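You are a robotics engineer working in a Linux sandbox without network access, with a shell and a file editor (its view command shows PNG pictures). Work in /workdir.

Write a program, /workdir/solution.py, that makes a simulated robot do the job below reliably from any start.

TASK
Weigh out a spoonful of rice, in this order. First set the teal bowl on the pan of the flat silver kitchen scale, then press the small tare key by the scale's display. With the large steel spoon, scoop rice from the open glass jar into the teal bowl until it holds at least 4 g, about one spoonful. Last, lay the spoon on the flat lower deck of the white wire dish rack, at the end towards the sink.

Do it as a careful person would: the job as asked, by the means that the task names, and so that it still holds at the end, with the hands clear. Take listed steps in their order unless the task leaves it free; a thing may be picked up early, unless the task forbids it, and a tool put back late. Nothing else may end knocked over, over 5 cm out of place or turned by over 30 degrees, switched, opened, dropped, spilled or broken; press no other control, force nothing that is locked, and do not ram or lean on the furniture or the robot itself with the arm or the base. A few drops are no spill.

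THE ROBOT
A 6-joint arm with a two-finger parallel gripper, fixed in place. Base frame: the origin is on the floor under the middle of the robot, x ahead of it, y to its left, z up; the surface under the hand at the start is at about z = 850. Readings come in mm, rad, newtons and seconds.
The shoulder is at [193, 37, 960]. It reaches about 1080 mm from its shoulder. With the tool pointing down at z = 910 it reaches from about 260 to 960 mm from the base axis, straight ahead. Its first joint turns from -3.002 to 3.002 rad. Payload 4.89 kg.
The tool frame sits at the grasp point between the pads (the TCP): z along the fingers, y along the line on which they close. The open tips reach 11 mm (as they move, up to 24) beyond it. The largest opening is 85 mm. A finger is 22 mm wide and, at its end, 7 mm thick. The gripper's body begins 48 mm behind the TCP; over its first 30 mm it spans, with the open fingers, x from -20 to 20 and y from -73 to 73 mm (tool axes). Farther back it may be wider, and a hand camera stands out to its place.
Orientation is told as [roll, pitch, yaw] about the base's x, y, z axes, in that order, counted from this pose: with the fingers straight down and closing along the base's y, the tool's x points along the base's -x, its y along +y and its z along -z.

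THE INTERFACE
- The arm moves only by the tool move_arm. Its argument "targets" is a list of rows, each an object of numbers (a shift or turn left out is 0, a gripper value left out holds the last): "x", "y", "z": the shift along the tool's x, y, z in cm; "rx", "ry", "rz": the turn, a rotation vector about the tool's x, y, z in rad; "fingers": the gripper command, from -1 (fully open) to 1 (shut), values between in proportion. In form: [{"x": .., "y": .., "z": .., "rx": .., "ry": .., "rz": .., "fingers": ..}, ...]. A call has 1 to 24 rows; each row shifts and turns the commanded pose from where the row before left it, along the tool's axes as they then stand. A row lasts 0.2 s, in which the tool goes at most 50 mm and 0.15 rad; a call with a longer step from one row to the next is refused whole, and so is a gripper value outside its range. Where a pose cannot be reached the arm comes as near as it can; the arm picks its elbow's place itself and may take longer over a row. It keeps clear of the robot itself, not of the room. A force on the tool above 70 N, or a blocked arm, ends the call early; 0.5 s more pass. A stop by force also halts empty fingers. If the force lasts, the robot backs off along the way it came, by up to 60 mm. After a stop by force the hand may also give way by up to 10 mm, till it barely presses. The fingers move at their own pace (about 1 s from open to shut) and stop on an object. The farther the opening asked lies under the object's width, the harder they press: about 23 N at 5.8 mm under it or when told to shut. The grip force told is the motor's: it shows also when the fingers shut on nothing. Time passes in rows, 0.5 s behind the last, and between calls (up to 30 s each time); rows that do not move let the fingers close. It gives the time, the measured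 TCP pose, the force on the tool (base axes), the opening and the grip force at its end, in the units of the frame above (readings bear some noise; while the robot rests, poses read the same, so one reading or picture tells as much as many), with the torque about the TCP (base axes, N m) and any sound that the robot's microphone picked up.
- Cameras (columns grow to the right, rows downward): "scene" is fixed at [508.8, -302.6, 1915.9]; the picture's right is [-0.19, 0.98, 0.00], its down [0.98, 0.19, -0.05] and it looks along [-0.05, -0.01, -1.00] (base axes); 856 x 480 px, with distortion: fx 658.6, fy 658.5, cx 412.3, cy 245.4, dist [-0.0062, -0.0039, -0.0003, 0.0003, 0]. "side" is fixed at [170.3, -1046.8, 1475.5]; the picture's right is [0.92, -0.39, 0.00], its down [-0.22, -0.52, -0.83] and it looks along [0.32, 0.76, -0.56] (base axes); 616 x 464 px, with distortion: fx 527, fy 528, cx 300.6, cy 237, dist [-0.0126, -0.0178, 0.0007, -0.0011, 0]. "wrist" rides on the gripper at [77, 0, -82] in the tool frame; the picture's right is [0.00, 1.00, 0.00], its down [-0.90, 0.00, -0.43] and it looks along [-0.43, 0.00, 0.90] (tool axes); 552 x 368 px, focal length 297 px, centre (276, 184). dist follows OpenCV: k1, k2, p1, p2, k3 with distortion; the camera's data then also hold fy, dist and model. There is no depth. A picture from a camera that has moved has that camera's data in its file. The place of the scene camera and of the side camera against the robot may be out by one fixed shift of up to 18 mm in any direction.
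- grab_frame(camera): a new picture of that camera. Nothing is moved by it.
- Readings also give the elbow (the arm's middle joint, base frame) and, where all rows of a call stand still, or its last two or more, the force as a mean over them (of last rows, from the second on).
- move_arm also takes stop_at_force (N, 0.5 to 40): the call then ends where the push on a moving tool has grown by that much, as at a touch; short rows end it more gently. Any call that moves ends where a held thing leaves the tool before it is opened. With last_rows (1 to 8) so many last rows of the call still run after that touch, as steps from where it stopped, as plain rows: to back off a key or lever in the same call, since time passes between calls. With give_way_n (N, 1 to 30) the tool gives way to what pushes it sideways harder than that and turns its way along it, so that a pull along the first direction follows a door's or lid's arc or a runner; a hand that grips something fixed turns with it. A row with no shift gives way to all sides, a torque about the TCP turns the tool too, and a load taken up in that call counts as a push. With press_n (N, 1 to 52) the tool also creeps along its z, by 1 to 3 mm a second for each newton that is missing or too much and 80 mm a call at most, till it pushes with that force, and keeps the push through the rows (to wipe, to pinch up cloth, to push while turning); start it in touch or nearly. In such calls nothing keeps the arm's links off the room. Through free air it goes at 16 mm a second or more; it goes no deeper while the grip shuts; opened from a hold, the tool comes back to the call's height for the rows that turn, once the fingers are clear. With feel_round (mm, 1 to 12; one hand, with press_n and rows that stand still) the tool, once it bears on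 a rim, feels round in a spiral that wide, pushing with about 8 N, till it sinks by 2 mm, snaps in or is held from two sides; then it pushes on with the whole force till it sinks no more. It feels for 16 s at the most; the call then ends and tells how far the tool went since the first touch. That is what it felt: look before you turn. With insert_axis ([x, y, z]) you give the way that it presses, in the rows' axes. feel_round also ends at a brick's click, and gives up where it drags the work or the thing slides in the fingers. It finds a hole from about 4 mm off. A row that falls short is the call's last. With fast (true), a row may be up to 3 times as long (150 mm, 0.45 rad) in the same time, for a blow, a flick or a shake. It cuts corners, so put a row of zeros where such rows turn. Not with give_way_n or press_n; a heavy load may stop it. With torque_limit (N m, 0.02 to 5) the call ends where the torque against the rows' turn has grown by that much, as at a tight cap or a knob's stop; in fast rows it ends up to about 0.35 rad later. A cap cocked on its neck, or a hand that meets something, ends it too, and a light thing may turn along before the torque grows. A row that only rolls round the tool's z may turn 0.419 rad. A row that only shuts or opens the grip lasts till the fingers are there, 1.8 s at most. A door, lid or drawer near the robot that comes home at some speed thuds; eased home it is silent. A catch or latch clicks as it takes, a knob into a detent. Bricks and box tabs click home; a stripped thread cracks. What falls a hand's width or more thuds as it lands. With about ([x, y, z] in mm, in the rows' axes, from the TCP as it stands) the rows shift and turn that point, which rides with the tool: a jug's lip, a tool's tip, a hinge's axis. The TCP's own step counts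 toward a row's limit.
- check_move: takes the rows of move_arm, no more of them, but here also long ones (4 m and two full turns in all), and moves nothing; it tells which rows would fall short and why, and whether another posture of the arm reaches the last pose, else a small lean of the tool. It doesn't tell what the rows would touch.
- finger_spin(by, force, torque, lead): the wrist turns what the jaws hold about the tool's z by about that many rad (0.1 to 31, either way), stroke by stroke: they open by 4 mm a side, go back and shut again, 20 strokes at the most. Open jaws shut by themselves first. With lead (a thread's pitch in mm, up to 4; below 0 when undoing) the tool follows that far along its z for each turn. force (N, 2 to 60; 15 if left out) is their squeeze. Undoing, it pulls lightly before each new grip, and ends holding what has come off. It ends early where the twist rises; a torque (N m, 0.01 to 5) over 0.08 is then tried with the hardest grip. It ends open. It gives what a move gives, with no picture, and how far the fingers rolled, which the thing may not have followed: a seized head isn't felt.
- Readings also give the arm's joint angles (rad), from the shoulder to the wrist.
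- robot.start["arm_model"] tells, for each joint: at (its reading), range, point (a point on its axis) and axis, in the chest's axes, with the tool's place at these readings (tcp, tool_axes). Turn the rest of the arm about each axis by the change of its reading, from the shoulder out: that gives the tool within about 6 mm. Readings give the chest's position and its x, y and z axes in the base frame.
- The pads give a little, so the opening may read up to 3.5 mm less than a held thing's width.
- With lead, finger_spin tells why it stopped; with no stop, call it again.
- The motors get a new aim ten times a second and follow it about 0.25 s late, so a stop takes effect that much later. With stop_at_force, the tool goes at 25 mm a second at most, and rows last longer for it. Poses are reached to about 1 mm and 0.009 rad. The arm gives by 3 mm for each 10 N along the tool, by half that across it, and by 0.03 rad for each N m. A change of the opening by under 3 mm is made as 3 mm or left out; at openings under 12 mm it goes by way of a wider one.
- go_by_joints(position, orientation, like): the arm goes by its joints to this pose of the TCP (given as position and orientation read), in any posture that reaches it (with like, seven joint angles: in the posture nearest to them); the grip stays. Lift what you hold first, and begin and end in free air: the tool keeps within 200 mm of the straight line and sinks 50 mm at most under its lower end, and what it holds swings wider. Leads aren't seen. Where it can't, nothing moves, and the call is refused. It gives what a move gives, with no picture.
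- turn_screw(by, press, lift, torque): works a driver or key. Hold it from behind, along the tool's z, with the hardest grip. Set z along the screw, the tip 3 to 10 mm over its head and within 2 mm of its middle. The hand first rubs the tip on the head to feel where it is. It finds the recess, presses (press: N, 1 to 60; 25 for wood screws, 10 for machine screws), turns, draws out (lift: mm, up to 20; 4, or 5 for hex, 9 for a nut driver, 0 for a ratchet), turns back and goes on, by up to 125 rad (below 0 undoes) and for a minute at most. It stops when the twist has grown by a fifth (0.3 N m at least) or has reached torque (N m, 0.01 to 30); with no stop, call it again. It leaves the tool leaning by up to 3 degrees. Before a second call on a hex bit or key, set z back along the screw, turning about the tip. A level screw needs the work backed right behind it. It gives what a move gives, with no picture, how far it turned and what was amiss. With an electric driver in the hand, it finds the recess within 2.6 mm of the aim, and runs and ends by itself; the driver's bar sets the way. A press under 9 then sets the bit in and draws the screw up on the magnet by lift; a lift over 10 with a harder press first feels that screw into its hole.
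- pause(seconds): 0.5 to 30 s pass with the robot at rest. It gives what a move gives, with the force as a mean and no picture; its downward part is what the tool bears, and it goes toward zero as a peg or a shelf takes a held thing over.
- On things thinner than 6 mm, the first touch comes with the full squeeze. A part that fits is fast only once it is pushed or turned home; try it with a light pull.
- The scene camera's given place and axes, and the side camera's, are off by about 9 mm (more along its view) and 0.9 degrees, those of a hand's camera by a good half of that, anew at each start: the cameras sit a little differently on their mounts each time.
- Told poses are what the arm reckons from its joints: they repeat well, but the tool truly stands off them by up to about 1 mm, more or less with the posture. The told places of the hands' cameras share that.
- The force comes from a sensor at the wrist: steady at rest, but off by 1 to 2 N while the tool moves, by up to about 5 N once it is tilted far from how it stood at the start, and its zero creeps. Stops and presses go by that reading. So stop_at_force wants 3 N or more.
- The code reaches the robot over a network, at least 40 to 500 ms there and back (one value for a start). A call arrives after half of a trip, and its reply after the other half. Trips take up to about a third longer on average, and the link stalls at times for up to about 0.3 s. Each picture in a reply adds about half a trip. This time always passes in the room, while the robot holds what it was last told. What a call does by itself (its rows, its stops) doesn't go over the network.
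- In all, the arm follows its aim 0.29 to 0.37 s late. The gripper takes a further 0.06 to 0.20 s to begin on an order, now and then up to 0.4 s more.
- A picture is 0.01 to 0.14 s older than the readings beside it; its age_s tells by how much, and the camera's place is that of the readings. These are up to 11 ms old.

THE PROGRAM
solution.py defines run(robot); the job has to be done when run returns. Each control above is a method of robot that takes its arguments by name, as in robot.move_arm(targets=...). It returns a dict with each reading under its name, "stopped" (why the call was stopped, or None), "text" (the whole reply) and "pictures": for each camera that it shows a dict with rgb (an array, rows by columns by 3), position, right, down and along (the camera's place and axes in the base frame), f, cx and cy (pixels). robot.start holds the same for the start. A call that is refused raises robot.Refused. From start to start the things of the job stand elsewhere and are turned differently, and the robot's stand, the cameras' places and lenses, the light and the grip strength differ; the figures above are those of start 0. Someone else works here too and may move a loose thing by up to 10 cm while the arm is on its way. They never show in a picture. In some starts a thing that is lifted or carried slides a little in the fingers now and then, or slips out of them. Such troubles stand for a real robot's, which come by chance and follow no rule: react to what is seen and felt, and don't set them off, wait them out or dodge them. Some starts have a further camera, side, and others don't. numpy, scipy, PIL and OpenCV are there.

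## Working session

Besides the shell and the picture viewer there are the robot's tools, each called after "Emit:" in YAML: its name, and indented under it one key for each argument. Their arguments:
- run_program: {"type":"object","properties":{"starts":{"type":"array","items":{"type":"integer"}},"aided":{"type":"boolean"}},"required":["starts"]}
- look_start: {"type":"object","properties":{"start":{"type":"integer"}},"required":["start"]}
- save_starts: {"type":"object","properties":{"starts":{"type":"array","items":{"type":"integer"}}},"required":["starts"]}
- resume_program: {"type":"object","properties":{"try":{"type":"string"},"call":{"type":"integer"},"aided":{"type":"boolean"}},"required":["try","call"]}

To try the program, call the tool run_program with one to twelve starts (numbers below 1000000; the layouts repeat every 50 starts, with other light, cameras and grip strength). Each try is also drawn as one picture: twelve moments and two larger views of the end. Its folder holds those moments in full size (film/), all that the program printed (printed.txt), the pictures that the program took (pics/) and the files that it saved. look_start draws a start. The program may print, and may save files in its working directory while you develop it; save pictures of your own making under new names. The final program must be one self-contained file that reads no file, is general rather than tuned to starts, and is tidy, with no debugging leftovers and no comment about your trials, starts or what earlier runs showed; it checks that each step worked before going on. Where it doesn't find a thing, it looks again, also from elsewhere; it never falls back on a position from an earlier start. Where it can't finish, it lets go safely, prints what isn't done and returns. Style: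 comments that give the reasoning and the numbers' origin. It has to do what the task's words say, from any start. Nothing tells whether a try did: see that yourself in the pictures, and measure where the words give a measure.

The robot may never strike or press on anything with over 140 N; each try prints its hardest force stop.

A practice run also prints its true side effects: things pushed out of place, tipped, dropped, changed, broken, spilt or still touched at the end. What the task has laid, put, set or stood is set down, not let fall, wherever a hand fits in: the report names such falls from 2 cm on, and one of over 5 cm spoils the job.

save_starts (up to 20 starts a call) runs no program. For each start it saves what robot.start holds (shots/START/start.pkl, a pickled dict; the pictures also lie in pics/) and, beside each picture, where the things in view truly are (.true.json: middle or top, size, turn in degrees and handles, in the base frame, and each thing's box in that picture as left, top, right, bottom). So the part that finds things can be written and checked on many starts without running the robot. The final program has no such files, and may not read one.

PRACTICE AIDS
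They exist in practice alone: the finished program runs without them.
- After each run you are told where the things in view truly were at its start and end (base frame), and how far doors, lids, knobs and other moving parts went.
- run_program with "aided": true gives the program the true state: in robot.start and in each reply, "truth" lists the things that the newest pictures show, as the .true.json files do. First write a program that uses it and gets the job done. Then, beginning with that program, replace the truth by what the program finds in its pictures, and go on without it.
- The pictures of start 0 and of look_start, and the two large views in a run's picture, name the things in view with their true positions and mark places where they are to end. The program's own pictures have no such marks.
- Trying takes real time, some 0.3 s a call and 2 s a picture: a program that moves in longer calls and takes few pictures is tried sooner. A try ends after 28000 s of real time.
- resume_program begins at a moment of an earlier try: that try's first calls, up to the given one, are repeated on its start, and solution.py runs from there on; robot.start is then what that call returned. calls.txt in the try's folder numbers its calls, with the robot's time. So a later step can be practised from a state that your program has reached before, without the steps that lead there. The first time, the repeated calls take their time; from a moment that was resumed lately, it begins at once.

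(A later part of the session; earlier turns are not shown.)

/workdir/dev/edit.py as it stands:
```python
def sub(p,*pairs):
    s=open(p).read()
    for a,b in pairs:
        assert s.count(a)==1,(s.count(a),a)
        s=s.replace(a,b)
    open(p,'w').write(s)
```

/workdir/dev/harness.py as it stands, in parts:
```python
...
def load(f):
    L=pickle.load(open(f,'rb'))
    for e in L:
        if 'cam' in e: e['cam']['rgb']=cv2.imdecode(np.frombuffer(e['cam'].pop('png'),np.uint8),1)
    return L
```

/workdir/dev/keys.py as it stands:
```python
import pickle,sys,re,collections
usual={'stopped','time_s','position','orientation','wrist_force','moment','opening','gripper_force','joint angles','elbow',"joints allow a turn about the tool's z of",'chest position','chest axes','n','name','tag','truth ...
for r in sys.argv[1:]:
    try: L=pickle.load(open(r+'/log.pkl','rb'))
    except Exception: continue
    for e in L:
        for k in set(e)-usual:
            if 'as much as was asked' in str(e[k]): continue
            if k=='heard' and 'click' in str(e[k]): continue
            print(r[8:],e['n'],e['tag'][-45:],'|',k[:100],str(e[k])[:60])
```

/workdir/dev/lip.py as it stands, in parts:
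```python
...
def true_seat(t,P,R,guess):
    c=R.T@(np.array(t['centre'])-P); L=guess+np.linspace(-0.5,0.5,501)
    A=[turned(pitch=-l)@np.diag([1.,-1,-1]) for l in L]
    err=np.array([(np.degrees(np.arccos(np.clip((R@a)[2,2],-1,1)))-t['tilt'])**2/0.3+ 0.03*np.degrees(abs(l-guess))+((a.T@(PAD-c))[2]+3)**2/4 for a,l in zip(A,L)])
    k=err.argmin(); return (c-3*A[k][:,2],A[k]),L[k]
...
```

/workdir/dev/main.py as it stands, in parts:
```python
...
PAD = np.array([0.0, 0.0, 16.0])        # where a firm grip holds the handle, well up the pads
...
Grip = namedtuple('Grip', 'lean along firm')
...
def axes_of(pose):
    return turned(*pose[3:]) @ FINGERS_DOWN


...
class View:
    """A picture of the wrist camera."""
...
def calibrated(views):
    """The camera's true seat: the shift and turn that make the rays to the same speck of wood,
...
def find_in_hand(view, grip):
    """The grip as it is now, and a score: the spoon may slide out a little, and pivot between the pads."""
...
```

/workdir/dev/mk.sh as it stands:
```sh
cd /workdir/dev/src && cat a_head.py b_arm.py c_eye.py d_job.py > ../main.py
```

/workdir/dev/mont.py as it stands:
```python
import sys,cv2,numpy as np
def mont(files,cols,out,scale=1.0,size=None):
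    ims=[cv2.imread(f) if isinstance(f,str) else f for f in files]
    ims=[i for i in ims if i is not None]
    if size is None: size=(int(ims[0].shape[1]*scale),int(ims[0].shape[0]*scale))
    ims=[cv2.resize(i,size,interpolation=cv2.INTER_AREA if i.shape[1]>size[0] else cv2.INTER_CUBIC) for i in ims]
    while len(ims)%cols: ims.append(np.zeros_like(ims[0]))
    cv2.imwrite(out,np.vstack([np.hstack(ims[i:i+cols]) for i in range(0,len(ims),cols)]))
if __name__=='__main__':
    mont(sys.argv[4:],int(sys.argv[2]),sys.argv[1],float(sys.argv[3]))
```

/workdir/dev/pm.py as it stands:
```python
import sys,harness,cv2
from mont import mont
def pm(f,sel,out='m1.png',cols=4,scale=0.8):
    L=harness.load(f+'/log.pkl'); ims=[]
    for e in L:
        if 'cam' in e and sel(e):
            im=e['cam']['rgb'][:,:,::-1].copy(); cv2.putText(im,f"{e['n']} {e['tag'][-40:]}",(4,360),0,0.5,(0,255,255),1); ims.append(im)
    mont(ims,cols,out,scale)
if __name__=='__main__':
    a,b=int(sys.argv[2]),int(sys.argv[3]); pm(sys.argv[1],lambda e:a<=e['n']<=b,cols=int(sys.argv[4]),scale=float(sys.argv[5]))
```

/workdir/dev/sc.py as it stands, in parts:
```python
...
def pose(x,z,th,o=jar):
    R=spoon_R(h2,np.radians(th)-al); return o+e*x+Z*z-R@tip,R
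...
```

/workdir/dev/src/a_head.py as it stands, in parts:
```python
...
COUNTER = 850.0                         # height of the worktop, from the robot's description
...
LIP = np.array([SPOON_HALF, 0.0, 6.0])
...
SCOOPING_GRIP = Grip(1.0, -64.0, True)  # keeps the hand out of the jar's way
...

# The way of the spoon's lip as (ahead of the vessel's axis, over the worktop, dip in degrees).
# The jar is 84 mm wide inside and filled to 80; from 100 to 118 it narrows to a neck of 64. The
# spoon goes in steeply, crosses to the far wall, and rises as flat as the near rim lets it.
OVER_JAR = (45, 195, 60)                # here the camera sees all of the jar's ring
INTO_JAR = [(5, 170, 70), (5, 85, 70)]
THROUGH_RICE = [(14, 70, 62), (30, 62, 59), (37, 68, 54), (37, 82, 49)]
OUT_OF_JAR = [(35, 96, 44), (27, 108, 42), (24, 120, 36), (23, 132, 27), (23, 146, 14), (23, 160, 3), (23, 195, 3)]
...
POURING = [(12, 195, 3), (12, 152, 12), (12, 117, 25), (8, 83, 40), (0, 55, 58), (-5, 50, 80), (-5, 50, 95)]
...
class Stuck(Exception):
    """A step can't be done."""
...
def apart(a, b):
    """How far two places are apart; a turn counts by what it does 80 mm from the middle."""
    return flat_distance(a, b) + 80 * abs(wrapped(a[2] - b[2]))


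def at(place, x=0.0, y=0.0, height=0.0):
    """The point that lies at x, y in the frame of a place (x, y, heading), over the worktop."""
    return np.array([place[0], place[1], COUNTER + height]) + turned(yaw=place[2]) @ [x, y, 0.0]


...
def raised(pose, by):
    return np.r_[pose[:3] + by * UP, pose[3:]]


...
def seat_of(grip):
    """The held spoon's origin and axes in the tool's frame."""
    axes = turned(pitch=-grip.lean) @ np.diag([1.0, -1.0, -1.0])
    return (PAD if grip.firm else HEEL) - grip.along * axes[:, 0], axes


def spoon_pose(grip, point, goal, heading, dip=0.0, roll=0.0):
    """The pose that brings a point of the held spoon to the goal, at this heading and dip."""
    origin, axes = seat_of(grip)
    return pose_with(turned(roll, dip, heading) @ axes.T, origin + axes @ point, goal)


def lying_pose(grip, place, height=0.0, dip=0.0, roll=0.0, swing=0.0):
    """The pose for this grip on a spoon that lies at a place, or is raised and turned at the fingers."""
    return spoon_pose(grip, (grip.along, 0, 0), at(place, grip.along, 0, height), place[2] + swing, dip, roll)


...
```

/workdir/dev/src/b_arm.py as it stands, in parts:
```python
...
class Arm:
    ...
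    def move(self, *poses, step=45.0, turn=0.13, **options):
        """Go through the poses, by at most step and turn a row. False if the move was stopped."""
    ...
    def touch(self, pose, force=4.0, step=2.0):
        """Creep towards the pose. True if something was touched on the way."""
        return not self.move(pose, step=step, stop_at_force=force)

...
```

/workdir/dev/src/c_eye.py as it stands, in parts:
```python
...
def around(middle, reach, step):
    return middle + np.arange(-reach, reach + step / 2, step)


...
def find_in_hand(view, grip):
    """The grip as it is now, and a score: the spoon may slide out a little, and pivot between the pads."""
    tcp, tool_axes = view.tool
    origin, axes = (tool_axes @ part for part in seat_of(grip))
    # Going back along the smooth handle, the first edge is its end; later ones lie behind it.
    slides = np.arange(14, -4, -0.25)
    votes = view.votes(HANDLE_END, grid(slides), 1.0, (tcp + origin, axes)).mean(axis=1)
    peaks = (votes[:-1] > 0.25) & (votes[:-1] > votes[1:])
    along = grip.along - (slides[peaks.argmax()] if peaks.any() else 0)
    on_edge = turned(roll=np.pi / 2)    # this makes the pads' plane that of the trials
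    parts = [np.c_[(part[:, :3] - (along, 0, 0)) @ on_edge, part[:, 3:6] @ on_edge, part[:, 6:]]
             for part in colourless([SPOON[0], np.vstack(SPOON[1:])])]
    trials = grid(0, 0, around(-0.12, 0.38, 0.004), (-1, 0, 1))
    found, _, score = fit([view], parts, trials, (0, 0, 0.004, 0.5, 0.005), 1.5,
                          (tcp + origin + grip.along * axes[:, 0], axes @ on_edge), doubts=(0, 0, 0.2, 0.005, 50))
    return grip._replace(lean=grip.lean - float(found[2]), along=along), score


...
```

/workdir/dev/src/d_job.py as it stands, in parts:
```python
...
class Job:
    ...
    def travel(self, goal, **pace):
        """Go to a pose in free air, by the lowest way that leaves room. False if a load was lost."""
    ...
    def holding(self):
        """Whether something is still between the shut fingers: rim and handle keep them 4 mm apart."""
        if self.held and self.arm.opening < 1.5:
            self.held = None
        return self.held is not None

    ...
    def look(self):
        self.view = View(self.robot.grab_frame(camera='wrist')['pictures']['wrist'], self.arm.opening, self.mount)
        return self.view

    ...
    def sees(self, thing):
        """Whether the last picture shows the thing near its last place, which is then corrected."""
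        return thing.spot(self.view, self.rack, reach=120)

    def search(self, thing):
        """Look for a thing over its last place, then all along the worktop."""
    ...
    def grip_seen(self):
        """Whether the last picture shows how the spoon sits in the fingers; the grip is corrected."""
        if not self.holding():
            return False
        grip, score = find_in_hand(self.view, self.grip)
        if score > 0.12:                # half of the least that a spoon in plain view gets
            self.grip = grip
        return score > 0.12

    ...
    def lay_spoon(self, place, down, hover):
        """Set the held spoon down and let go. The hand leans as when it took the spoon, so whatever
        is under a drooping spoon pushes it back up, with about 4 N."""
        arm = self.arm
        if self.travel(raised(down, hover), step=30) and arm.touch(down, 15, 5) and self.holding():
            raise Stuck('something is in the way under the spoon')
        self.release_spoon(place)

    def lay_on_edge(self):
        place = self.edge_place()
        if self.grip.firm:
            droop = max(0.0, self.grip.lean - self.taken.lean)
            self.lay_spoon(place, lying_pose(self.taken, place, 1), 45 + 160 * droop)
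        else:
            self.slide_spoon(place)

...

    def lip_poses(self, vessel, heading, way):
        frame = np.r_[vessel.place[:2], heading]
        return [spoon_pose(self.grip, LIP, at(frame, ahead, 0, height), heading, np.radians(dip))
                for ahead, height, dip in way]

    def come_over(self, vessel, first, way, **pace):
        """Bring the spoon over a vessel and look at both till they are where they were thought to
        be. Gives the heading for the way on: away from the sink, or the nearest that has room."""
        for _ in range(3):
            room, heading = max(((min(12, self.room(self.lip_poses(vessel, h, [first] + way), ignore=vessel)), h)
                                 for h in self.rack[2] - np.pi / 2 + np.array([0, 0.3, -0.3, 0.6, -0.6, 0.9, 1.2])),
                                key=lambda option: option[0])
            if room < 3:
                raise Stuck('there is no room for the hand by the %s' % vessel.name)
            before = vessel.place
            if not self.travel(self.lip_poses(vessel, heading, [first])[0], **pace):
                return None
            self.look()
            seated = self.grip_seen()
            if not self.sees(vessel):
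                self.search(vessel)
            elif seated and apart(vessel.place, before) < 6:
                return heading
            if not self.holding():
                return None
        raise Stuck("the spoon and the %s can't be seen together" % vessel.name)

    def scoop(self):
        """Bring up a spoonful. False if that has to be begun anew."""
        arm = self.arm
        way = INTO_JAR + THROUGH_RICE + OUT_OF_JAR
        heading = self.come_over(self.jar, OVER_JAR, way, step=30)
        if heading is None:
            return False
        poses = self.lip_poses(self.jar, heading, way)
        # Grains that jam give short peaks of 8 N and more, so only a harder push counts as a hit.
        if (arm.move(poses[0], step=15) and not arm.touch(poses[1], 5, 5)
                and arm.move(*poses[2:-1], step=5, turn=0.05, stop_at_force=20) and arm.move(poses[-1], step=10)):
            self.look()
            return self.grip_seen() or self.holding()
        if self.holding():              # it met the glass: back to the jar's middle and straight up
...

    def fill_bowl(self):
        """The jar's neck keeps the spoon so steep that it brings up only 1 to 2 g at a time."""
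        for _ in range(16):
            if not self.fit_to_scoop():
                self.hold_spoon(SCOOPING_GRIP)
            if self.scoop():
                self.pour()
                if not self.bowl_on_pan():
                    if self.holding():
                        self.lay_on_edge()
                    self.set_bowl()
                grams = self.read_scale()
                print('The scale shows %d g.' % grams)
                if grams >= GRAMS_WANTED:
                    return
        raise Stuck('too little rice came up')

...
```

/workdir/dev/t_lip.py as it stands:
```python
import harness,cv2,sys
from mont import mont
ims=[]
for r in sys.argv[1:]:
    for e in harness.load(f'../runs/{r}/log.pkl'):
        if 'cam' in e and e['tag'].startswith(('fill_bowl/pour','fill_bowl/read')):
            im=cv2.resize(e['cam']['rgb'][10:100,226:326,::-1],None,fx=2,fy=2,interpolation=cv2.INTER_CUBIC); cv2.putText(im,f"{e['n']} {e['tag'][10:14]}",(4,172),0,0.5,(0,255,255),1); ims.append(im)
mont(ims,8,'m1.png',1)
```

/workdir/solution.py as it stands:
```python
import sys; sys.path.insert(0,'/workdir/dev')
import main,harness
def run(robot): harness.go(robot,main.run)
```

Emit:
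run_program:
  starts: [50,55,57,62,64,2]
  aided: true

```text
start 50: the program ran to its end; ended at 275 s after 137 calls; force stops 0; side effects: none; picture: runs/026_start50/film.png
truly, at the start (base frame, mm): bowl middle [608.0, -102.0, 880.0], turned -50.0 degrees; kitchen scale pan top [318.0, -572.0, 868.0], turned -129.0 degrees; kitchen scale tare button middle [202.0, -549.0, 869.0], slid to -0.0 (shut 0.0, open 2.0); spoon middle [417.0, -266.0, 853.0], turned 67.0 degrees; rice jar middle [459.0, -430.0, 924.0], turned 37.0 degrees; dish rack top [703.0, -566.0, 901.0], turned -129.0 degrees; kitchen scale middle [304.0, -561.0, 859.0], turned -129.0 degrees; hob power key middle [215.0, -679.0, 856.0], slid to -0.0 (shut 0.0, open 2.0)
truly, at the end (base frame, mm): bowl middle [317.0, -573.0, 898.0], turned -47.0 degrees; kitchen scale pan top [318.0, -572.0, 868.0], turned -129.0 degrees; kitchen scale tare button middle [202.0, -549.0, 869.0], slid to -0.0 (shut 0.0, open 2.0); spoon middle [706.0, -563.0, 905.0], turned -104.0 degrees; rice jar middle [459.0, -430.0, 924.0], turned 37.0 degrees; dish rack top [703.0, -566.0, 901.0], turned -129.0 degrees; cutlery cup middle [800.0, -629.0, 948.0], turned -129.0 degrees; dish rack middle [663.0, -662.0, 988.0], turned -129.0 degrees; drip tray middle [663.0, -662.0, 869.0], turned -129.0 degrees; lid middle [584.0, -390.0, 858.0], turned 141.0 degrees; tap spout middle [978.0, -293.0, 902.0], turned to 0.0 degrees (shut -28.0, open 28.0); washing-up liquid middle [1075.0, -392.0, 963.0], turned -129.0 degrees; kitchen tap middle [1035.0, -287.0, 943.0], turned to -0.0 degrees (shut 0.0, open 28.0)
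truly, parts that move: kitchen scale tare button slides from 0 (shut) to 2 (open) mm: -0 at the start, -0 to 1 on the way, -0 at the end; hob power key slides from 0 (shut) to 2 (open) mm: -0 at the start, -0 to -0 on the way, -0 at the end; back ring key slides from 0 (shut) to 2 (open) mm: -0 at the start, -0 to -0 on the way, -0 at the end; front ring key slides from 0 (shut) to 2 (open) mm: -0 at the start, -0 to -0 on the way, -0 at the end; hob minus key slides from 0 (shut) to 2 (open) mm: -0 at the start, -0 to -0 on the way, -0 at the end; tap spout turns from -28 (shut) to 28 (open) degrees: 0 at the start, 0 to 0 on the way, 0 at the end; cutlery drawer slides from 0 (shut) to 350 (open) mm: 0 at the start, 0 to 0 on the way, 0 at the end; right sink cupboard door turns from 0 (shut) to 100 (open) degrees: 0 at the start, 0 to 0 on the way, 0 at the end
The scale shows 2 g.
The scale shows 3 g.
The scale shows 5 g.
Done.
calls 138 pics 39 t 274.6 real 1107

start 55: the program ran to its end; ended at 232 s after 110 calls; force stops 0; side effects: none; picture: runs/026_start55/film.png
truly, at the start (base frame, mm): bowl middle [704.0, -119.0, 880.0], turned -123.0 degrees; kitchen scale pan top [263.0, -576.0, 868.0], turned -140.0 degrees; kitchen scale tare button middle [155.0, -532.0, 869.0], slid to -0.0 (shut 0.0, open 2.0); spoon middle [477.0, -270.0, 853.0], turned -140.0 degrees; rice jar middle [440.0, -485.0, 924.0], turned -162.0 degrees; dish rack top [643.0, -643.0, 901.0], turned -140.0 degrees; lid middle [560.0, -448.0, 858.0], turned 130.0 degrees; kitchen scale middle [252.0, -562.0, 859.0], turned -140.0 degrees
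truly, at the end (base frame, mm): bowl middle [265.0, -573.0, 898.0], turned -126.0 degrees; kitchen scale pan top [263.0, -576.0, 868.0], turned -140.0 degrees; kitchen scale tare button middle [155.0, -532.0, 869.0], slid to -0.0 (shut 0.0, open 2.0); spoon middle [551.0, -169.0, 853.0], turned -78.0 degrees; rice jar middle [440.0, -485.0, 924.0], turned -162.0 degrees; dish rack top [643.0, -643.0, 901.0], turned -140.0 degrees; lid middle [560.0, -448.0, 858.0], turned 130.0 degrees
truly, parts that move: kitchen scale tare button slides from 0 (shut) to 2 (open) mm: -0 at the start, -0 to 1 on the way, -0 at the end; hob power key slides from 0 (shut) to 2 (open) mm: -0 at the start, -0 to -0 on the way, -0 at the end; back ring key slides from 0 (shut) to 2 (open) mm: -0 at the start, -0 to -0 on the way, -0 at the end; front ring key slides from 0 (shut) to 2 (open) mm: -0 at the start, -0 to -0 on the way, -0 at the end; hob minus key slides from 0 (shut) to 2 (open) mm: -0 at the start, -0 to -0 on the way, -0 at the end; tap spout turns from -28 (shut) to 28 (open) degrees: 0 at the start, 0 to 0 on the way, 0 at the end; left sink cupboard door turns from 0 (shut) to 88 (open) degrees: 0 at the start, 0 to 0 on the way, 0 at the end; cutlery drawer slides from 0 (shut) to 350 (open) mm: 0 at the start, 0 to 0 on the way, 0 at the end
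The scale shows 0 g.
Not done: scooping the rice, laying the spoon in the rack (the spoon and the teal bowl can't be seen together).
calls 111 pics 35 t 232.1 real 815

start 57: the program ran to its end; ended at 336 s after 159 calls; force stops 0; side effects: none; picture: runs/026_start57/film.png
truly, at the start (base frame, mm): bowl middle [689.0, -96.0, 880.0], turned 149.0 degrees; kitchen scale pan top [296.0, -519.0, 868.0], turned -134.0 degrees; kitchen scale tare button middle [183.0, -487.0, 869.0], slid to -0.0 (shut 0.0, open 2.0); spoon middle [421.0, -248.0, 853.0], turned 65.0 degrees; rice jar middle [451.0, -445.0, 924.0], turned 14.0 degrees; dish rack top [681.0, -545.0, 901.0], turned -134.0 degrees; lid middle [577.0, -360.0, 858.0], turned 136.0 degrees
truly, at the end (base frame, mm): bowl middle [297.0, -519.0, 898.0], turned 144.0 degrees; kitchen scale pan top [296.0, -519.0, 868.0], turned -134.0 degrees; kitchen scale tare button middle [183.0, -487.0, 869.0], slid to -0.0 (shut 0.0, open 2.0); spoon middle [683.0, -541.0, 905.0], turned -108.0 degrees; rice jar middle [451.0, -445.0, 924.0], turned 14.0 degrees; dish rack top [681.0, -545.0, 901.0], turned -134.0 degrees; cutlery cup middle [772.0, -616.0, 948.0], turned -134.0 degrees; dish rack middle [633.0, -638.0, 988.0], turned -134.0 degrees; lid middle [577.0, -360.0, 858.0], turned 136.0 degrees; drip tray middle [633.0, -638.0, 869.0], turned -134.0 degrees; tap spout middle [977.0, -296.0, 902.0], turned to 0.0 degrees (shut -28.0, open 28.0); washing-up liquid middle [1066.0, -402.0, 963.0], turned -134.0 degrees; kitchen tap middle [1035.0, -295.0, 943.0], turned to -0.0 degrees (shut 0.0, open 28.0)
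truly, parts that move: kitchen scale tare button slides from 0 (shut) to 2 (open) mm: -0 at the start, -0 to 1.2 on the way, -0 at the end; hob power key slides from 0 (shut) to 2 (open) mm: -0 at the start, -0 to -0 on the way, -0 at the end; back ring key slides from 0 (shut) to 2 (open) mm: -0 at the start, -0 to -0 on the way, -0 at the end; front ring key slides from 0 (shut) to 2 (open) mm: -0 at the start, -0 to -0 on the way, -0 at the end; hob minus key slides from 0 (shut) to 2 (open) mm: -0 at the start, -0 to -0 on the way, -0 at the end; tap spout turns from -28 (shut) to 28 (open) degrees: 0 at the start, 0 to 0 on the way, 0 at the end; kitchen tap turns from 0 (shut) to 28 (open) degrees: -0 at the start, -0 to -0 on the way, -0 at the end; hob plus key slides from 0 (shut) to 2 (open) mm: -0 at the start, -0 to -0 on the way, -0 at the end
The scale shows 0 g.
The scale shows 3 g.
The scale shows 4 g.
The scale shows 5 g.
Done.
calls 160 pics 46 t 335.7 real 1441

start 62: the program ran to its end; ended at 482 s after 234 calls; force stops 0; side effects: none; picture: runs/026_start62/film.png
truly, at the start (base frame, mm): bowl middle [685.0, -96.0, 880.0], turned -106.0 degrees; kitchen scale pan top [273.0, -543.0, 868.0], turned -138.0 degrees; kitchen scale tare button middle [163.0, -503.0, 869.0], slid to -0.0 (shut 0.0, open 2.0); spoon middle [455.0, -248.0, 853.0], turned -140.0 degrees; rice jar middle [466.0, -451.0, 924.0], turned 51.0 degrees; dish rack top [655.0, -594.0, 901.0], turned -138.0 degrees; lid middle [564.0, -402.0, 858.0], turned 132.0 degrees
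truly, at the end (base frame, mm): bowl middle [270.0, -545.0, 898.0], turned -105.0 degrees; kitchen scale pan top [273.0, -543.0, 868.0], turned -138.0 degrees; kitchen scale tare button middle [163.0, -503.0, 869.0], slid to -0.0 (shut 0.0, open 2.0); spoon middle [660.0, -590.0, 905.0], turned -112.0 degrees; rice jar middle [466.0, -451.0, 924.0], turned 51.0 degrees; dish rack top [655.0, -594.0, 901.0], turned -138.0 degrees; cutlery cup middle [742.0, -670.0, 948.0], turned -138.0 degrees; dish rack middle [602.0, -683.0, 988.0], turned -138.0 degrees; drip tray middle [602.0, -683.0, 869.0], turned -138.0 degrees; lid middle [564.0, -402.0, 858.0], turned 132.0 degrees; tap spout middle [968.0, -365.0, 902.0], turned to 0.0 degrees (shut -28.0, open 28.0); washing-up liquid middle [1049.0, -476.0, 963.0], turned -138.0 degrees; kitchen tap middle [1025.0, -368.0, 943.0], turned to -0.0 degrees (shut 0.0, open 28.0)
truly, parts that move: kitchen scale tare button slides from 0 (shut) to 2 (open) mm: -0 at the start, -0 to 1.6 on the way, -0 at the end; hob power key slides from 0 (shut) to 2 (open) mm: -0 at the start, -0 to -0 on the way, -0 at the end; back ring key slides from 0 (shut) to 2 (open) mm: -0 at the start, -0 to -0 on the way, -0 at the end; front ring key slides from 0 (shut) to 2 (open) mm: -0 at the start, -0 to -0 on the way, -0 at the end; hob minus key slides from 0 (shut) to 2 (open) mm: -0 at the start, -0 to -0 on the way, -0 at the end; tap spout turns from -28 (shut) to 28 (open) degrees: 0 at the start, 0 to 0 on the way, 0 at the end; left sink cupboard door turns from 0 (shut) to 88 (open) degrees: 0 at the start, 0 to 0 on the way, 0 at the end; kitchen tap turns from 0 (shut) to 28 (open) degrees: -0 at the start, -0 to -0 on the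 way, -0 at the end
The scale shows 0 g.
The scale shows 0 g.
The scale shows 2 g.
The scale shows 2 g.
The scale shows 2 g.
The scale shows 3 g.
The scale shows 4 g.
The scale shows 5 g.
Done.
calls 235 pics 67 t 481.7 real 1859

start 64: the program ran to its end; ended at 389 s after 165 calls; force stops 0; side effects: none; picture: runs/026_start64/film.png
truly, at the start (base frame, mm): bowl middle [662.0, -29.0, 880.0], turned 11.0 degrees; kitchen scale pan top [315.0, -500.0, 868.0], turned -131.0 degrees; kitchen scale tare button middle [201.0, -474.0, 869.0], slid to -0.0 (shut 0.0, open 2.0); spoon middle [477.0, -220.0, 853.0], turned 133.0 degrees; rice jar middle [449.0, -407.0, 924.0], turned 143.0 degrees; dish rack top [701.0, -505.0, 901.0], turned -131.0 degrees; lid middle [587.0, -325.0, 858.0], turned 139.0 degrees; kitchen scale middle [302.0, -488.0, 859.0], turned -131.0 degrees
truly, at the end (base frame, mm): bowl middle [316.0, -501.0, 898.0], turned 10.0 degrees; kitchen scale pan top [315.0, -500.0, 868.0], turned -131.0 degrees; kitchen scale tare button middle [201.0, -474.0, 869.0], slid to -0.0 (shut 0.0, open 2.0); spoon middle [701.0, -502.0, 905.0], turned -105.0 degrees; rice jar middle [449.0, -407.0, 924.0], turned 143.0 degrees; dish rack top [701.0, -505.0, 901.0], turned -131.0 degrees; cutlery cup middle [796.0, -571.0, 948.0], turned -131.0 degrees; dish rack middle [658.0, -600.0, 988.0], turned -131.0 degrees; lid middle [587.0, -325.0, 858.0], turned 139.0 degrees; drip tray middle [658.0, -600.0, 869.0], turned -131.0 degrees; tap spout middle [983.0, -240.0, 902.0], turned to 0.0 degrees (shut -28.0, open 28.0); washing-up liquid middle [1078.0, -341.0, 963.0], turned -131.0 degrees; kitchen tap middle [1041.0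, -236.0, 943.0], turned to -0.0 degrees (shut 0.0, open 28.0)
truly, parts that move: kitchen scale tare button slides from 0 (shut) to 2 (open) mm: -0 at the start, -0 to 2 on the way, -0 at the end; hob power key slides from 0 (shut) to 2 (open) mm: -0 at the start, -0 to -0 on the way, -0 at the end; back ring key slides from 0 (shut) to 2 (open) mm: -0 at the start, -0 to -0 on the way, -0 at the end; front ring key slides from 0 (shut) to 2 (open) mm: -0 at the start, -0 to -0 on the way, -0 at the end; hob minus key slides from 0 (shut) to 2 (open) mm: -0 at the start, -0 to -0 on the way, -0 at the end; tap spout turns from -28 (shut) to 28 (open) degrees: 0 at the start, 0 to 0 on the way, 0 at the end; kitchen tap turns from 0 (shut) to 28 (open) degrees: -0 at the start, -0 to -0 on the way, -0 at the end; hob plus key slides from 0 (shut) to 2 (open) mm: -0 at the start, -0 to -0 on the way, -0 at the end
The scale shows 0 g.
The scale shows 2 g.
The scale shows 3 g.
The scale shows 4 g.
The scale shows 5 g.
Done.
calls 166 pics 47 t 388.9 real 1550

start 2: the program ran to its end; ended at 473 s after 208 calls; force stops 0; side effects: none; picture: runs/026_start2/film.png
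truly, at the start (base frame, mm): bowl middle [642.0, -41.0, 880.0], turned -151.0 degrees; kitchen scale pan top [311.0, -533.0, 868.0], turned -130.0 degrees; kitchen scale tare button middle [196.0, -508.0, 869.0], slid to -0.0 (shut 0.0, open 2.0); spoon middle [475.0, -230.0, 853.0], turned 168.0 degrees; rice jar middle [460.0, -456.0, 924.0], turned -38.0 degrees; dish rack top [697.0, -535.0, 901.0], turned -130.0 degrees; lid middle [582.0, -356.0, 858.0], turned 140.0 degrees
truly, at the end (base frame, mm): bowl middle [314.0, -533.0, 898.0], turned -144.0 degrees; kitchen scale pan top [311.0, -533.0, 868.0], turned -130.0 degrees; kitchen scale tare button middle [196.0, -508.0, 869.0], slid to -0.0 (shut 0.0, open 2.0); spoon middle [699.0, -530.0, 905.0], turned -105.0 degrees; rice jar middle [457.0, -458.0, 924.0], turned -37.0 degrees; dish rack top [697.0, -535.0, 901.0], turned -130.0 degrees; cutlery cup middle [792.0, -600.0, 948.0], turned -130.0 degrees; dish rack middle [655.0, -631.0, 988.0], turned -130.0 degrees; lid middle [582.0, -356.0, 858.0], turned 140.0 degrees; drip tray middle [655.0, -631.0, 869.0], turned -130.0 degrees; tap spout middle [977.0, -268.0, 902.0], turned to 0.0 degrees (shut -28.0, open 28.0); washing-up liquid middle [1073.0, -369.0, 963.0], turned -130.0 degrees; kitchen tap middle [1035.0, -264.0, 943.0], turned to -0.0 degrees (shut 0.0, open 28.0)
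truly, parts that move: kitchen scale tare button slides from 0 (shut) to 2 (open) mm: -0 at the start, -0 to 2 on the way, -0 at the end; hob power key slides from 0 (shut) to 2 (open) mm: -0 at the start, -0 to -0 on the way, -0 at the end; back ring key slides from 0 (shut) to 2 (open) mm: -0 at the start, -0 to -0 on the way, -0 at the end; front ring key slides from 0 (shut) to 2 (open) mm: -0 at the start, -0 to -0 on the way, -0 at the end; hob minus key slides from 0 (shut) to 2 (open) mm: -0 at the start, -0 to -0 on the way, -0 at the end; tap spout turns from -28 (shut) to 28 (open) degrees: 0 at the start, 0 to 0 on the way, 0 at the end; left sink cupboard door turns from 0 (shut) to 88 (open) degrees: 0 at the start, 0 to 0 on the way, 0 at the end; hob plus key slides from 0 (shut) to 2 (open) mm: -0 at the start, -0 to -0 on the way, -0 at the end
The scale shows 2 g.
The scale shows 3 g.
The scale shows 3 g.
The scale shows 4 g.
The scale shows 4 g.
The scale shows 5 g.
Done.
calls 209 pics 58 t 472.8 real 1828
```

```bash
cd /workdir/dev && python3 keys.py ../runs/026* | cut -c1-200; python3 lip.py 026_start55 85 110 | cut -c1-120; python3 pm.py ../runs/026_start55 92 104 3 0.8; cp m1.png m2.png; sed -i "s/('fill_bowl\/pour','fill_bowl\/read')/'fill_bowl\/pour'/; s/{e\['tag'\]\[10:14\]}/{r[9:]}/" t_lip.py; python3 t_lip.py 026_start{50,55,57,62,64,2}
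```

```text
86 172 our/come_over/travel lip [ 12.3  -1.9 195.2] dip 3 lean 1.06 pad [-66.4   0.1  -0.1] jar 0  
88 178 pour lip [-3.1  1.4 49.6] dip 95 lean 1.06 pad [-67.2   0.4  -0.6] jar 0  
89 180 pour lip [ -5.3  -0.3 149.7] dip 96 lean 1.07 pad [-66.6   0.5  -1.2] jar 0  
90 183 scale/look_at/travel lip [316.9 -87.6 149.3] dip 35 lean 1.06 pad [-66.5  -0.3  -0. ] jar 0  
92 187 oop/come_over/travel lip [ 44.3  -0.7 194.7] dip 60 lean 1.06 pad [-67.4  -0.3  -0.1] jar 0  
94 189 scoop lip [ 43.2  -0.1 193.4] dip 54 lean 1.06 pad [-66.4   0.3  -0.2] jar 0  
95 194 scoop/touch lip [ 65.1   0.1 126.5] dip 44 lean 0.89 pad [-66.9  -0.6   0.6] jar 0  
96 200 scoop lip [ 45.6  -0.8 205.4] dip 2 lean 0.78 pad [-66.2   0.4   1.9] jar 0  
97 203 scoop lip [ -1.    0.2 243.2] dip -29 lean 0.78 pad [-66.   -0.3   2.2] jar 0  
98 205 scoop lip [ -0.2  -1.2 278.1] dip -29 lean 0.78 pad [-66.5  -0.3   2.2] jar 0  
100 211 our/come_over/travel lip [  1.9   2.1 256.9] dip -20 lean 0.79 pad [-67.1  -0.    1.4] jar 0  
102 213 our/come_over/travel lip [  1.3  -1.2 256.9] dip -20 lean 0.79 pad [-66.3   0.2   1.4] jar 0  
104 215 our/come_over/travel lip [  1.2   2.2 258.4] dip -21 lean 0.78 pad [-66.3  -0.    1.5] jar 0  
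```

View /workdir/dev/m2.png

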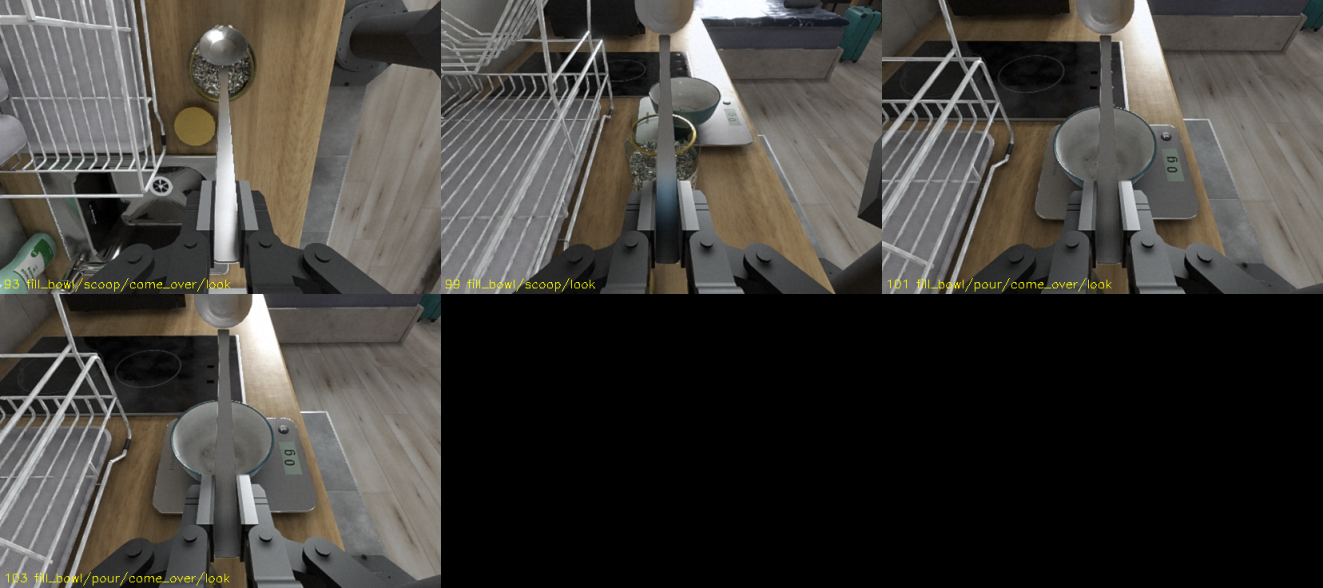

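View /workdir/dev/m1.png

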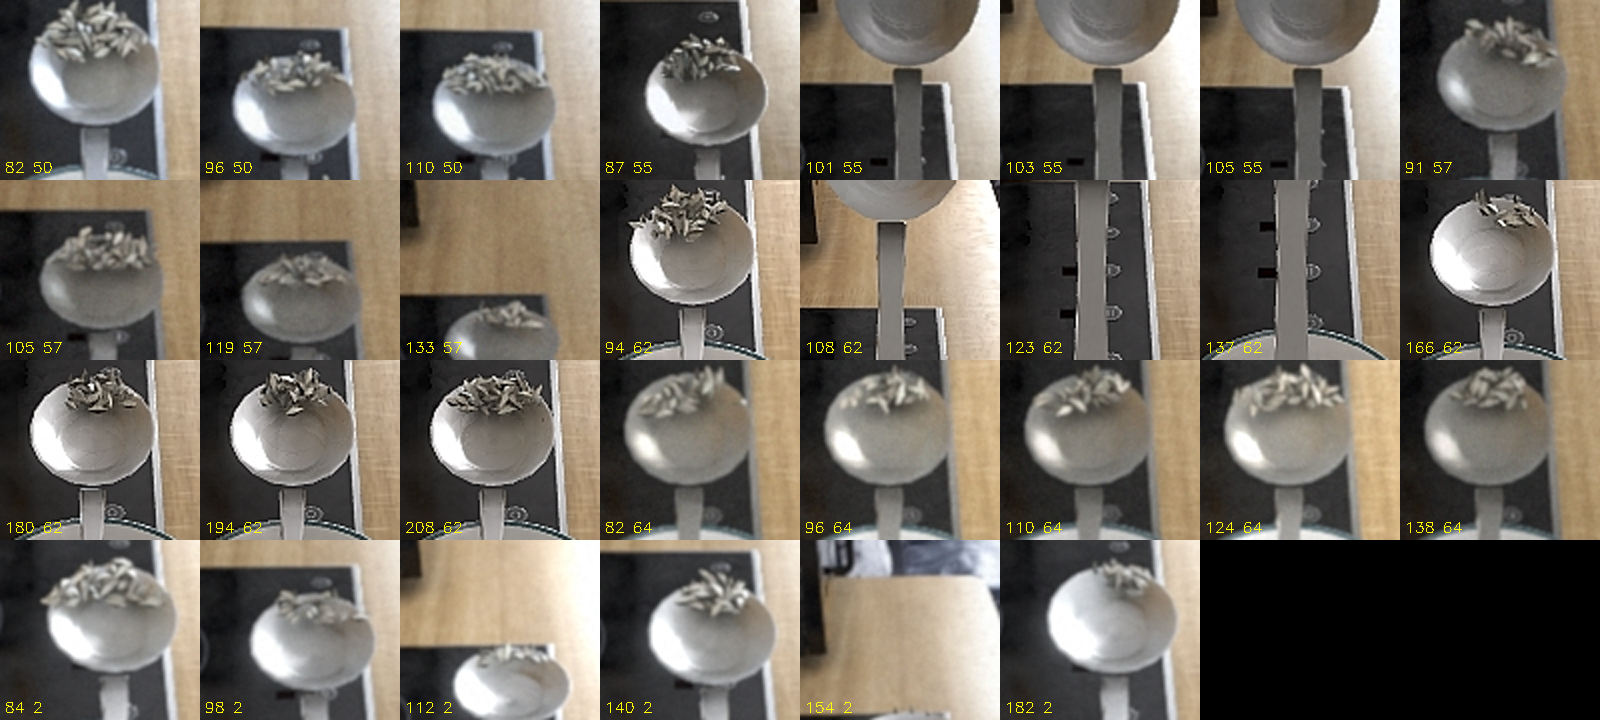

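```bash
cd /workdir/dev && cat > mkinh.py <<'E'
import harness,sys,pickle,glob,os,cv2,numpy as np
from main import *
from lip import true_seat
os.makedirs('inhd',exist_ok=True)
for r in sys.argv[1:]:
    L=harness.load(r+'/log.pkl'); D=[]; lean=1.0; op=85
    mount=calibrated([View(e['cam'],85,np.zeros(6)) for e in L if 'cam' in e and e['tag'].startswith('survey/look_at')])
    for e in L:
        op=e.get('opening',op)
        if 'take_spoon' in e['tag']: lean=1.0
        if not e['tag'].startswith('fill') or 'hold_spoon' in e['tag'] or not 9<op<14: continue
        if 'cam' in e: P,R=View(e['cam'],op,mount).tool
        else: P,R=np.array(e['position']),axes_of(np.r_[e['position'],e['orientation']])
        (o,A),lean=true_seat(e['truth']['spoon'],P,R,lean)
        if 'cam' in e: D.append(dict(run=r[8:],n=e['n'],tag=e['tag'][10:],op=op,mount=mount,lean=lean,along=(A.T@(PAD-o))[0],cam=dict(e['cam'],rgb=cv2.imencode('.png',e['cam']['rgb'])[1])))
    pickle.dump(D,open('inhd/'+r[8:]+'.pkl','wb'))
E
python3 mkinh.py ../runs/02[36]_*; cat > evh.py <<'E'
import pickle,glob,cv2,sys,numpy as np
from main import *
def data():
    for f in sorted(glob.glob('inhd/*.pkl')):
        for d in pickle.load(open(f,'rb')):
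            d['cam']['rgb']=cv2.imdecode(d['cam']['rgb'],1); yield d,View(d['cam'],d['op'],d['mount'])
if __name__=='__main__':
    E=[]
    for d,v in data():
        g,s=find_in_hand(v,Grip(d['lean'],d['along']+2,True)); E.append((g.lean-d['lean'],g.along-d['along'],s))
        if abs(E[-1][0])>0.03 or abs(E[-1][1])>3 or s<0.2: print(d['run'],d['n'],d['tag'],'lean %.2f'%d['lean'],np.round(E[-1],2))
    E=np.array(E); ok=abs(E[:,0])<0.05; print(len(E),E[ok].mean(0).round(3),E[ok].std(0).round(3),E[ok,2].min())
E
time python3 evh.py; python3 lip.py 026_start2 98 160 | grep scoop| cut -c1-120
```

```text
023_start9 137 scoop/look lean 1.23 [-0.03 -1.    0.36]
026_start2 104 scoop/come_over/look lean 1.18 [-0.04  2.    0.3 ]
026_start2 146 scoop/come_over/look lean 1.24 [-0.08  2.    0.27]
026_start2 158 read_scale/look_at/look lean 1.46 [-0.03  2.    0.25]
026_start50 88 scoop/come_over/look lean 1.07 [-0.07  0.25  0.28]
026_start55 79 scoop/come_over/look lean 1.12 [-0.04 -0.25  0.3 ]
026_start55 93 scoop/come_over/look lean 1.06 [0.28 0.5  0.33]
026_start57 97 scoop/come_over/look lean 1.11 [-0.04  1.    0.39]
026_start57 125 scoop/come_over/look lean 1.24 [-0.04  1.75  0.33]
026_start62 100 scoop/come_over/look lean 1.00 [0.26 0.   0.26]
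026_start62 108 pour/come_over/look lean 0.69 [ 0.05 -2.    0.4 ]
026_start62 113 read_scale/look_at/look lean 0.68 [ 0.05 -1.75  0.49]
026_start62 115 scoop/come_over/look lean 0.69 [ 0.05 -2.5   0.61]
026_start62 121 scoop/look lean 0.49 [ 0.17 -0.75  0.06]
026_start62 123 pour/come_over/look lean 0.49 [ 0.32 -3.25  0.05]
026_start62 127 read_scale/look_at/look lean 0.50 [ 0.1  -5.5   0.08]
026_start62 129 scoop/come_over/look lean 0.48 [ 0.12 -1.25 -0.  ]
026_start62 135 scoop/look lean 0.40 [ 0.32 -1.    0.02]
026_start62 137 pour/come_over/look lean 0.41 [ 0.37 -1.    0.18]
026_start62 142 read_scale/look_at/look lean 0.50 [ 0.19 -3.25  0.06]
149 [-0.008  0.036  0.398] [0.013 1.057 0.078] 0.242215242570351
105 219 scoop lip [  4.   -0.6 171.7] dip 71 lean 1.19 pad [-64.7  -0.3  -1.8] jar 0  
106 224 scoop/touch lip [ 3.2 -1.  86.7] dip 71 lean 1.19 pad [-64.9   0.4  -1.9] jar 0  
107 229 scoop lip [ 19.1  -0.8 118.7] dip 37 lean 1.23 pad [-64.9  -0.3  -1.9] jar 0  
108 233 scoop lip [ 21.7  -0.8 151.8] dip 7 lean 1.24 pad [-65.3   0.6  -2.2] jar 0  
109 235 scoop lip [ 21.2   0.1 188.4] dip 6 lean 1.23 pad [-65.6  -0.3  -1.2] jar 0  
133 286 scoop lip [  6.2  -1.  172.3] dip 70 lean 1.07 pad [-63.3   0.8  -1.3] jar 0  
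134 291 scoop/touch lip [ 6.2 -2.  86.3] dip 70 lean 1.07 pad [-63.3   0.3  -1.2] jar 0  
135 297 scoop lip [ 24.9   0.5 124.9] dip 34 lean 1.08 pad [-63.2  -0.   -1.9] jar 0  
136 300 scoop lip [ 23.6   0.4 161.3] dip 3 lean 1.08 pad [-64.6  -0.2  -0.7] jar 0  
137 302 scoop lip [ 23.6   0.4 196.2] dip 3 lean 1.08 pad [-64.3  -0.2  -1.2] jar 0  
147 323 scoop lip [ 30.2  -1.4 187. ] dip 61 lean 1.25 pad [-67.3   0.7  -2.9] jar 0  
148 328 scoop/touch lip [ 29.7  -0.7 102.1] dip 61 lean 1.24 pad [-67.6  -0.1  -3. ] jar 0  
149 334 scoop lip [ 25.2   0.8 133.5] dip 33 lean 1.35 pad [-68.5  -0.3  -3.8] jar 0  
150 338 scoop lip [ 16.5   1.  172.3] dip -0 lean 1.34 pad [-68.6   0.3  -2.6] jar 0  
151 339 scoop lip [ 15.7   0.  208.9] dip -1 lean 1.33 pad [-68.1   0.   -2.3] jar 0  
real	0m12.424s
user	0m12.276s
sys	0m0.245s
```

```bash
cd /workdir/dev && python3 - <<'E'
from edit import sub
s=open('src/d_job.py').read()
a=s.index("    def lip_poses("); b=s.index("    def fill_bowl(")
s=s[:a]+'''    def lip_poses(self, vessel, heading, way):
        frame = np.r_[vessel.place[:2], heading]
        return [spoon_pose(self.grip, LIP, at(frame, lip.ahead, lip.left, lip.height), heading, np.radians(lip.dip))
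                for lip in itertools.starmap(Lip, way)]

    def come_by(self, vessel, first, way, **pace):
        """Hold the spoon by a vessel till a fresh picture shows both as they were thought to be. Gives
        the heading for the way on: away from the sink, or the nearest that has room. None if the
        spoon has to be taken anew."""
        for _ in range(5):
            room, heading = max(((min(12, self.room(self.lip_poses(vessel, h, [first] + way), ignore=vessel)), h)
                                 for h in self.rack[2] - np.pi / 2 + np.array([0, 0.3, -0.3, 0.6, -0.6, 0.9, 1.2])),
                                key=lambda option: option[0])
            if room < 3:
                raise Stuck('there is no room for the hand by the %s' % vessel.name)
            place, lean = vessel.place, self.grip.lean
            if not self.travel(self.lip_poses(vessel, heading, [first])[0], **pace):
                return None
            self.look()
            seated = self.grip_seen() and abs(self.grip.lean - lean) < 0.04     # 6 mm at the lip
            if not self.sees(vessel):
                self.search(vessel)
            elif seated and apart(vessel.place, place) < 6:
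                return heading
            if not self.holding():
                return None
        self.lay_on_edge()
        return None

    def fit_to_scoop(self):
        """Whether the spoon is held much as it was taken for scooping."""
        return (self.holding() and self.taken == SCOOPING_GRIP and -0.1 < self.grip.lean - self.taken.lean < 0.2
                and abs(self.grip.along - self.taken.along) < 8)

    def scoop(self):
        """Bring up a spoonful. False if that has to be begun anew."""
        arm = self.arm
        way = INTO_JAR + THROUGH_RICE + OUT_OF_JAR
        heading = self.come_by(self.jar, BESIDE_JAR, way, step=30)
        if heading is None or not self.fit_to_scoop():
            return False
        poses = self.lip_poses(self.jar, heading, way)
        # Grains that jam give short peaks of 8 N and more, so only a harder push counts as a hit.
        if (arm.move(poses[0], step=15) and not arm.touch(poses[1], 5, 5)
                and arm.move(*poses[2:-1], step=5, turn=0.05, stop_at_force=20) and arm.move(poses[-1], step=10)):
            return self.holding()
        if self.holding():              # it met the glass: back to the jar's middle and straight up
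            origin, axes = seat_of(self.grip)
            lip = arm.pose[:3] + axes_of(arm.pose) @ (origin + axes @ LIP)
            ahead, _, dip = INTO_JAR[0]
            arm.move(*self.lip_poses(self.jar, heading, [(ahead, max(lip[2] - COUNTER, 90), dip), INTO_JAR[0]]),
                     step=6, turn=0.06)
        return False

    def pour(self):
        heading = self.come_by(self.bowl, POURING[0], POURING, step=15, turn=0.05)
        if heading is not None:
            poses = self.lip_poses(self.bowl, heading, POURING)
            if self.arm.move(*poses, step=12, turn=0.08):
                self.arm.move(raised(poses[-1], 100), step=25)

'''+s[b:]
open('src/d_job.py','w').write(s)
sub('src/d_job.py',
("""        if self.grip.firm:
            droop = max(0.0, self.grip.lean - self.taken.lean)
            self.lay_spoon(place, lying_pose(self.taken, place, 1), 45 + 160 * droop)
""","""        if self.grip.firm:              # the worktop itself pushes a drooping spoon back up, with about 4 N
            grip = Grip(min(self.grip.lean, self.taken.lean), min(self.grip.along, self.taken.along), True)
            self.lay_spoon(place, lying_pose(grip, place, 1), hover=110)
"""),
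("""Set the held spoon down and let go. The hand leans as when it took the spoon, so whatever
        is under a drooping spoon pushes it back up, with about 4 N.""","Set the firmly held spoon down and let go."))
sub('src/a_head.py',
("""# The way of the spoon's lip as (ahead of the vessel's axis, over the worktop, dip in degrees).
""","""# A stop of the spoon's lip, counted from a vessel's axis and the worktop; the dip is in degrees.
Lip = namedtuple('Lip', 'ahead height dip left', defaults=[0])
BESIDE_JAR = (45, 195, 60, -85)         # the camera sees all of the jar's ring, and the spoon clear of it
"""),
("OVER_JAR = (45, 195, 60)                # here the camera sees all of the jar's ring\n",""))
sub('src/c_eye.py',("around(-0.12, 0.38, 0.004)","around(0, 0.4, 0.004)"))
E
sh mk.sh; python3 fake.py "[0]" "range(3)"; python3 - <<'E'
from evh import *
import collections
S=collections.defaultdict(list)
for d,v in data():
    if d['lean']>0.85:
        for off in (0,.25,-.25):
            g,s=find_in_hand(v,Grip(d['lean']+off,d['along'],True)); S[d['tag'],off].append((g.lean-d['lean'],g.along-d['along'],s))
for k,E in S.items(): E=np.array(E); print(k,len(E),E.min(0).round(2),E.max(0).round(2))
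E
```

```text
0 0 None Done. 333 (-3, 'trial/run/tare/touch') {'miss scale': 1, 'miss spoon': 1, 'miss jar': 1, 'take': 3}
1 0 None Done. 355 (-3, 'trial/run/tare/touch') {'miss scale': 1, 'miss spoon': 1, 'take': 4}
2 0 None Done. 353 (-3, 'trial/run/tare/touch') {'miss scale': 2, 'miss spoon': 1, 'take': 4}
('scoop/come_over/look', 0) 35 [-0.1  -1.75  0.26] [0.28 1.75 0.46]
('scoop/come_over/look', 0.25) 35 [-0.05  0.    0.21] [0.28 3.5  0.45]
('scoop/come_over/look', -0.25) 35 [-0.08 -4.    0.21] [0.16 0.75 0.45]
('scoop/look', 0) 33 [-0.03 -1.25  0.32] [0.02 1.75 0.52]
('scoop/look', 0.25) 33 [-0.03  0.    0.27] [0.28 3.25 0.49]
('scoop/look', -0.25) 33 [-0.02 -3.25  0.25] [0.02 0.75 0.49]
('pour/come_over/look', 0) 33 [-0.02 -1.5   0.24] [0.01 1.75 0.47]
('pour/come_over/look', 0.25) 33 [-0.03  0.    0.23] [0.02 3.5  0.46]
('pour/come_over/look', -0.25) 33 [-0.02 -4.25  0.23] [0.02 0.75 0.46]
('read_scale/look_at/look', 0) 33 [-0.03 -2.    0.28] [0.01 1.75 0.63]
('read_scale/look_at/look', 0.25) 33 [-0.03  0.    0.29] [0.01 3.5  0.62]
('read_scale/look_at/look', -0.25) 33 [-0.03 -3.75  0.26] [0.01 0.25 0.6 ]
```

```bash
cd /workdir/dev && sed -i "s/if score > 0.12:                # half of the least that a spoon in plain view gets/if score > 0.15:                # a spoon in plain view gets 0.23 and more/; s/return score > 0.12/return score > 0.15/" src/d_job.py && sh mk.sh && cp main.py main_027.py
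```

```text
(no output)
```

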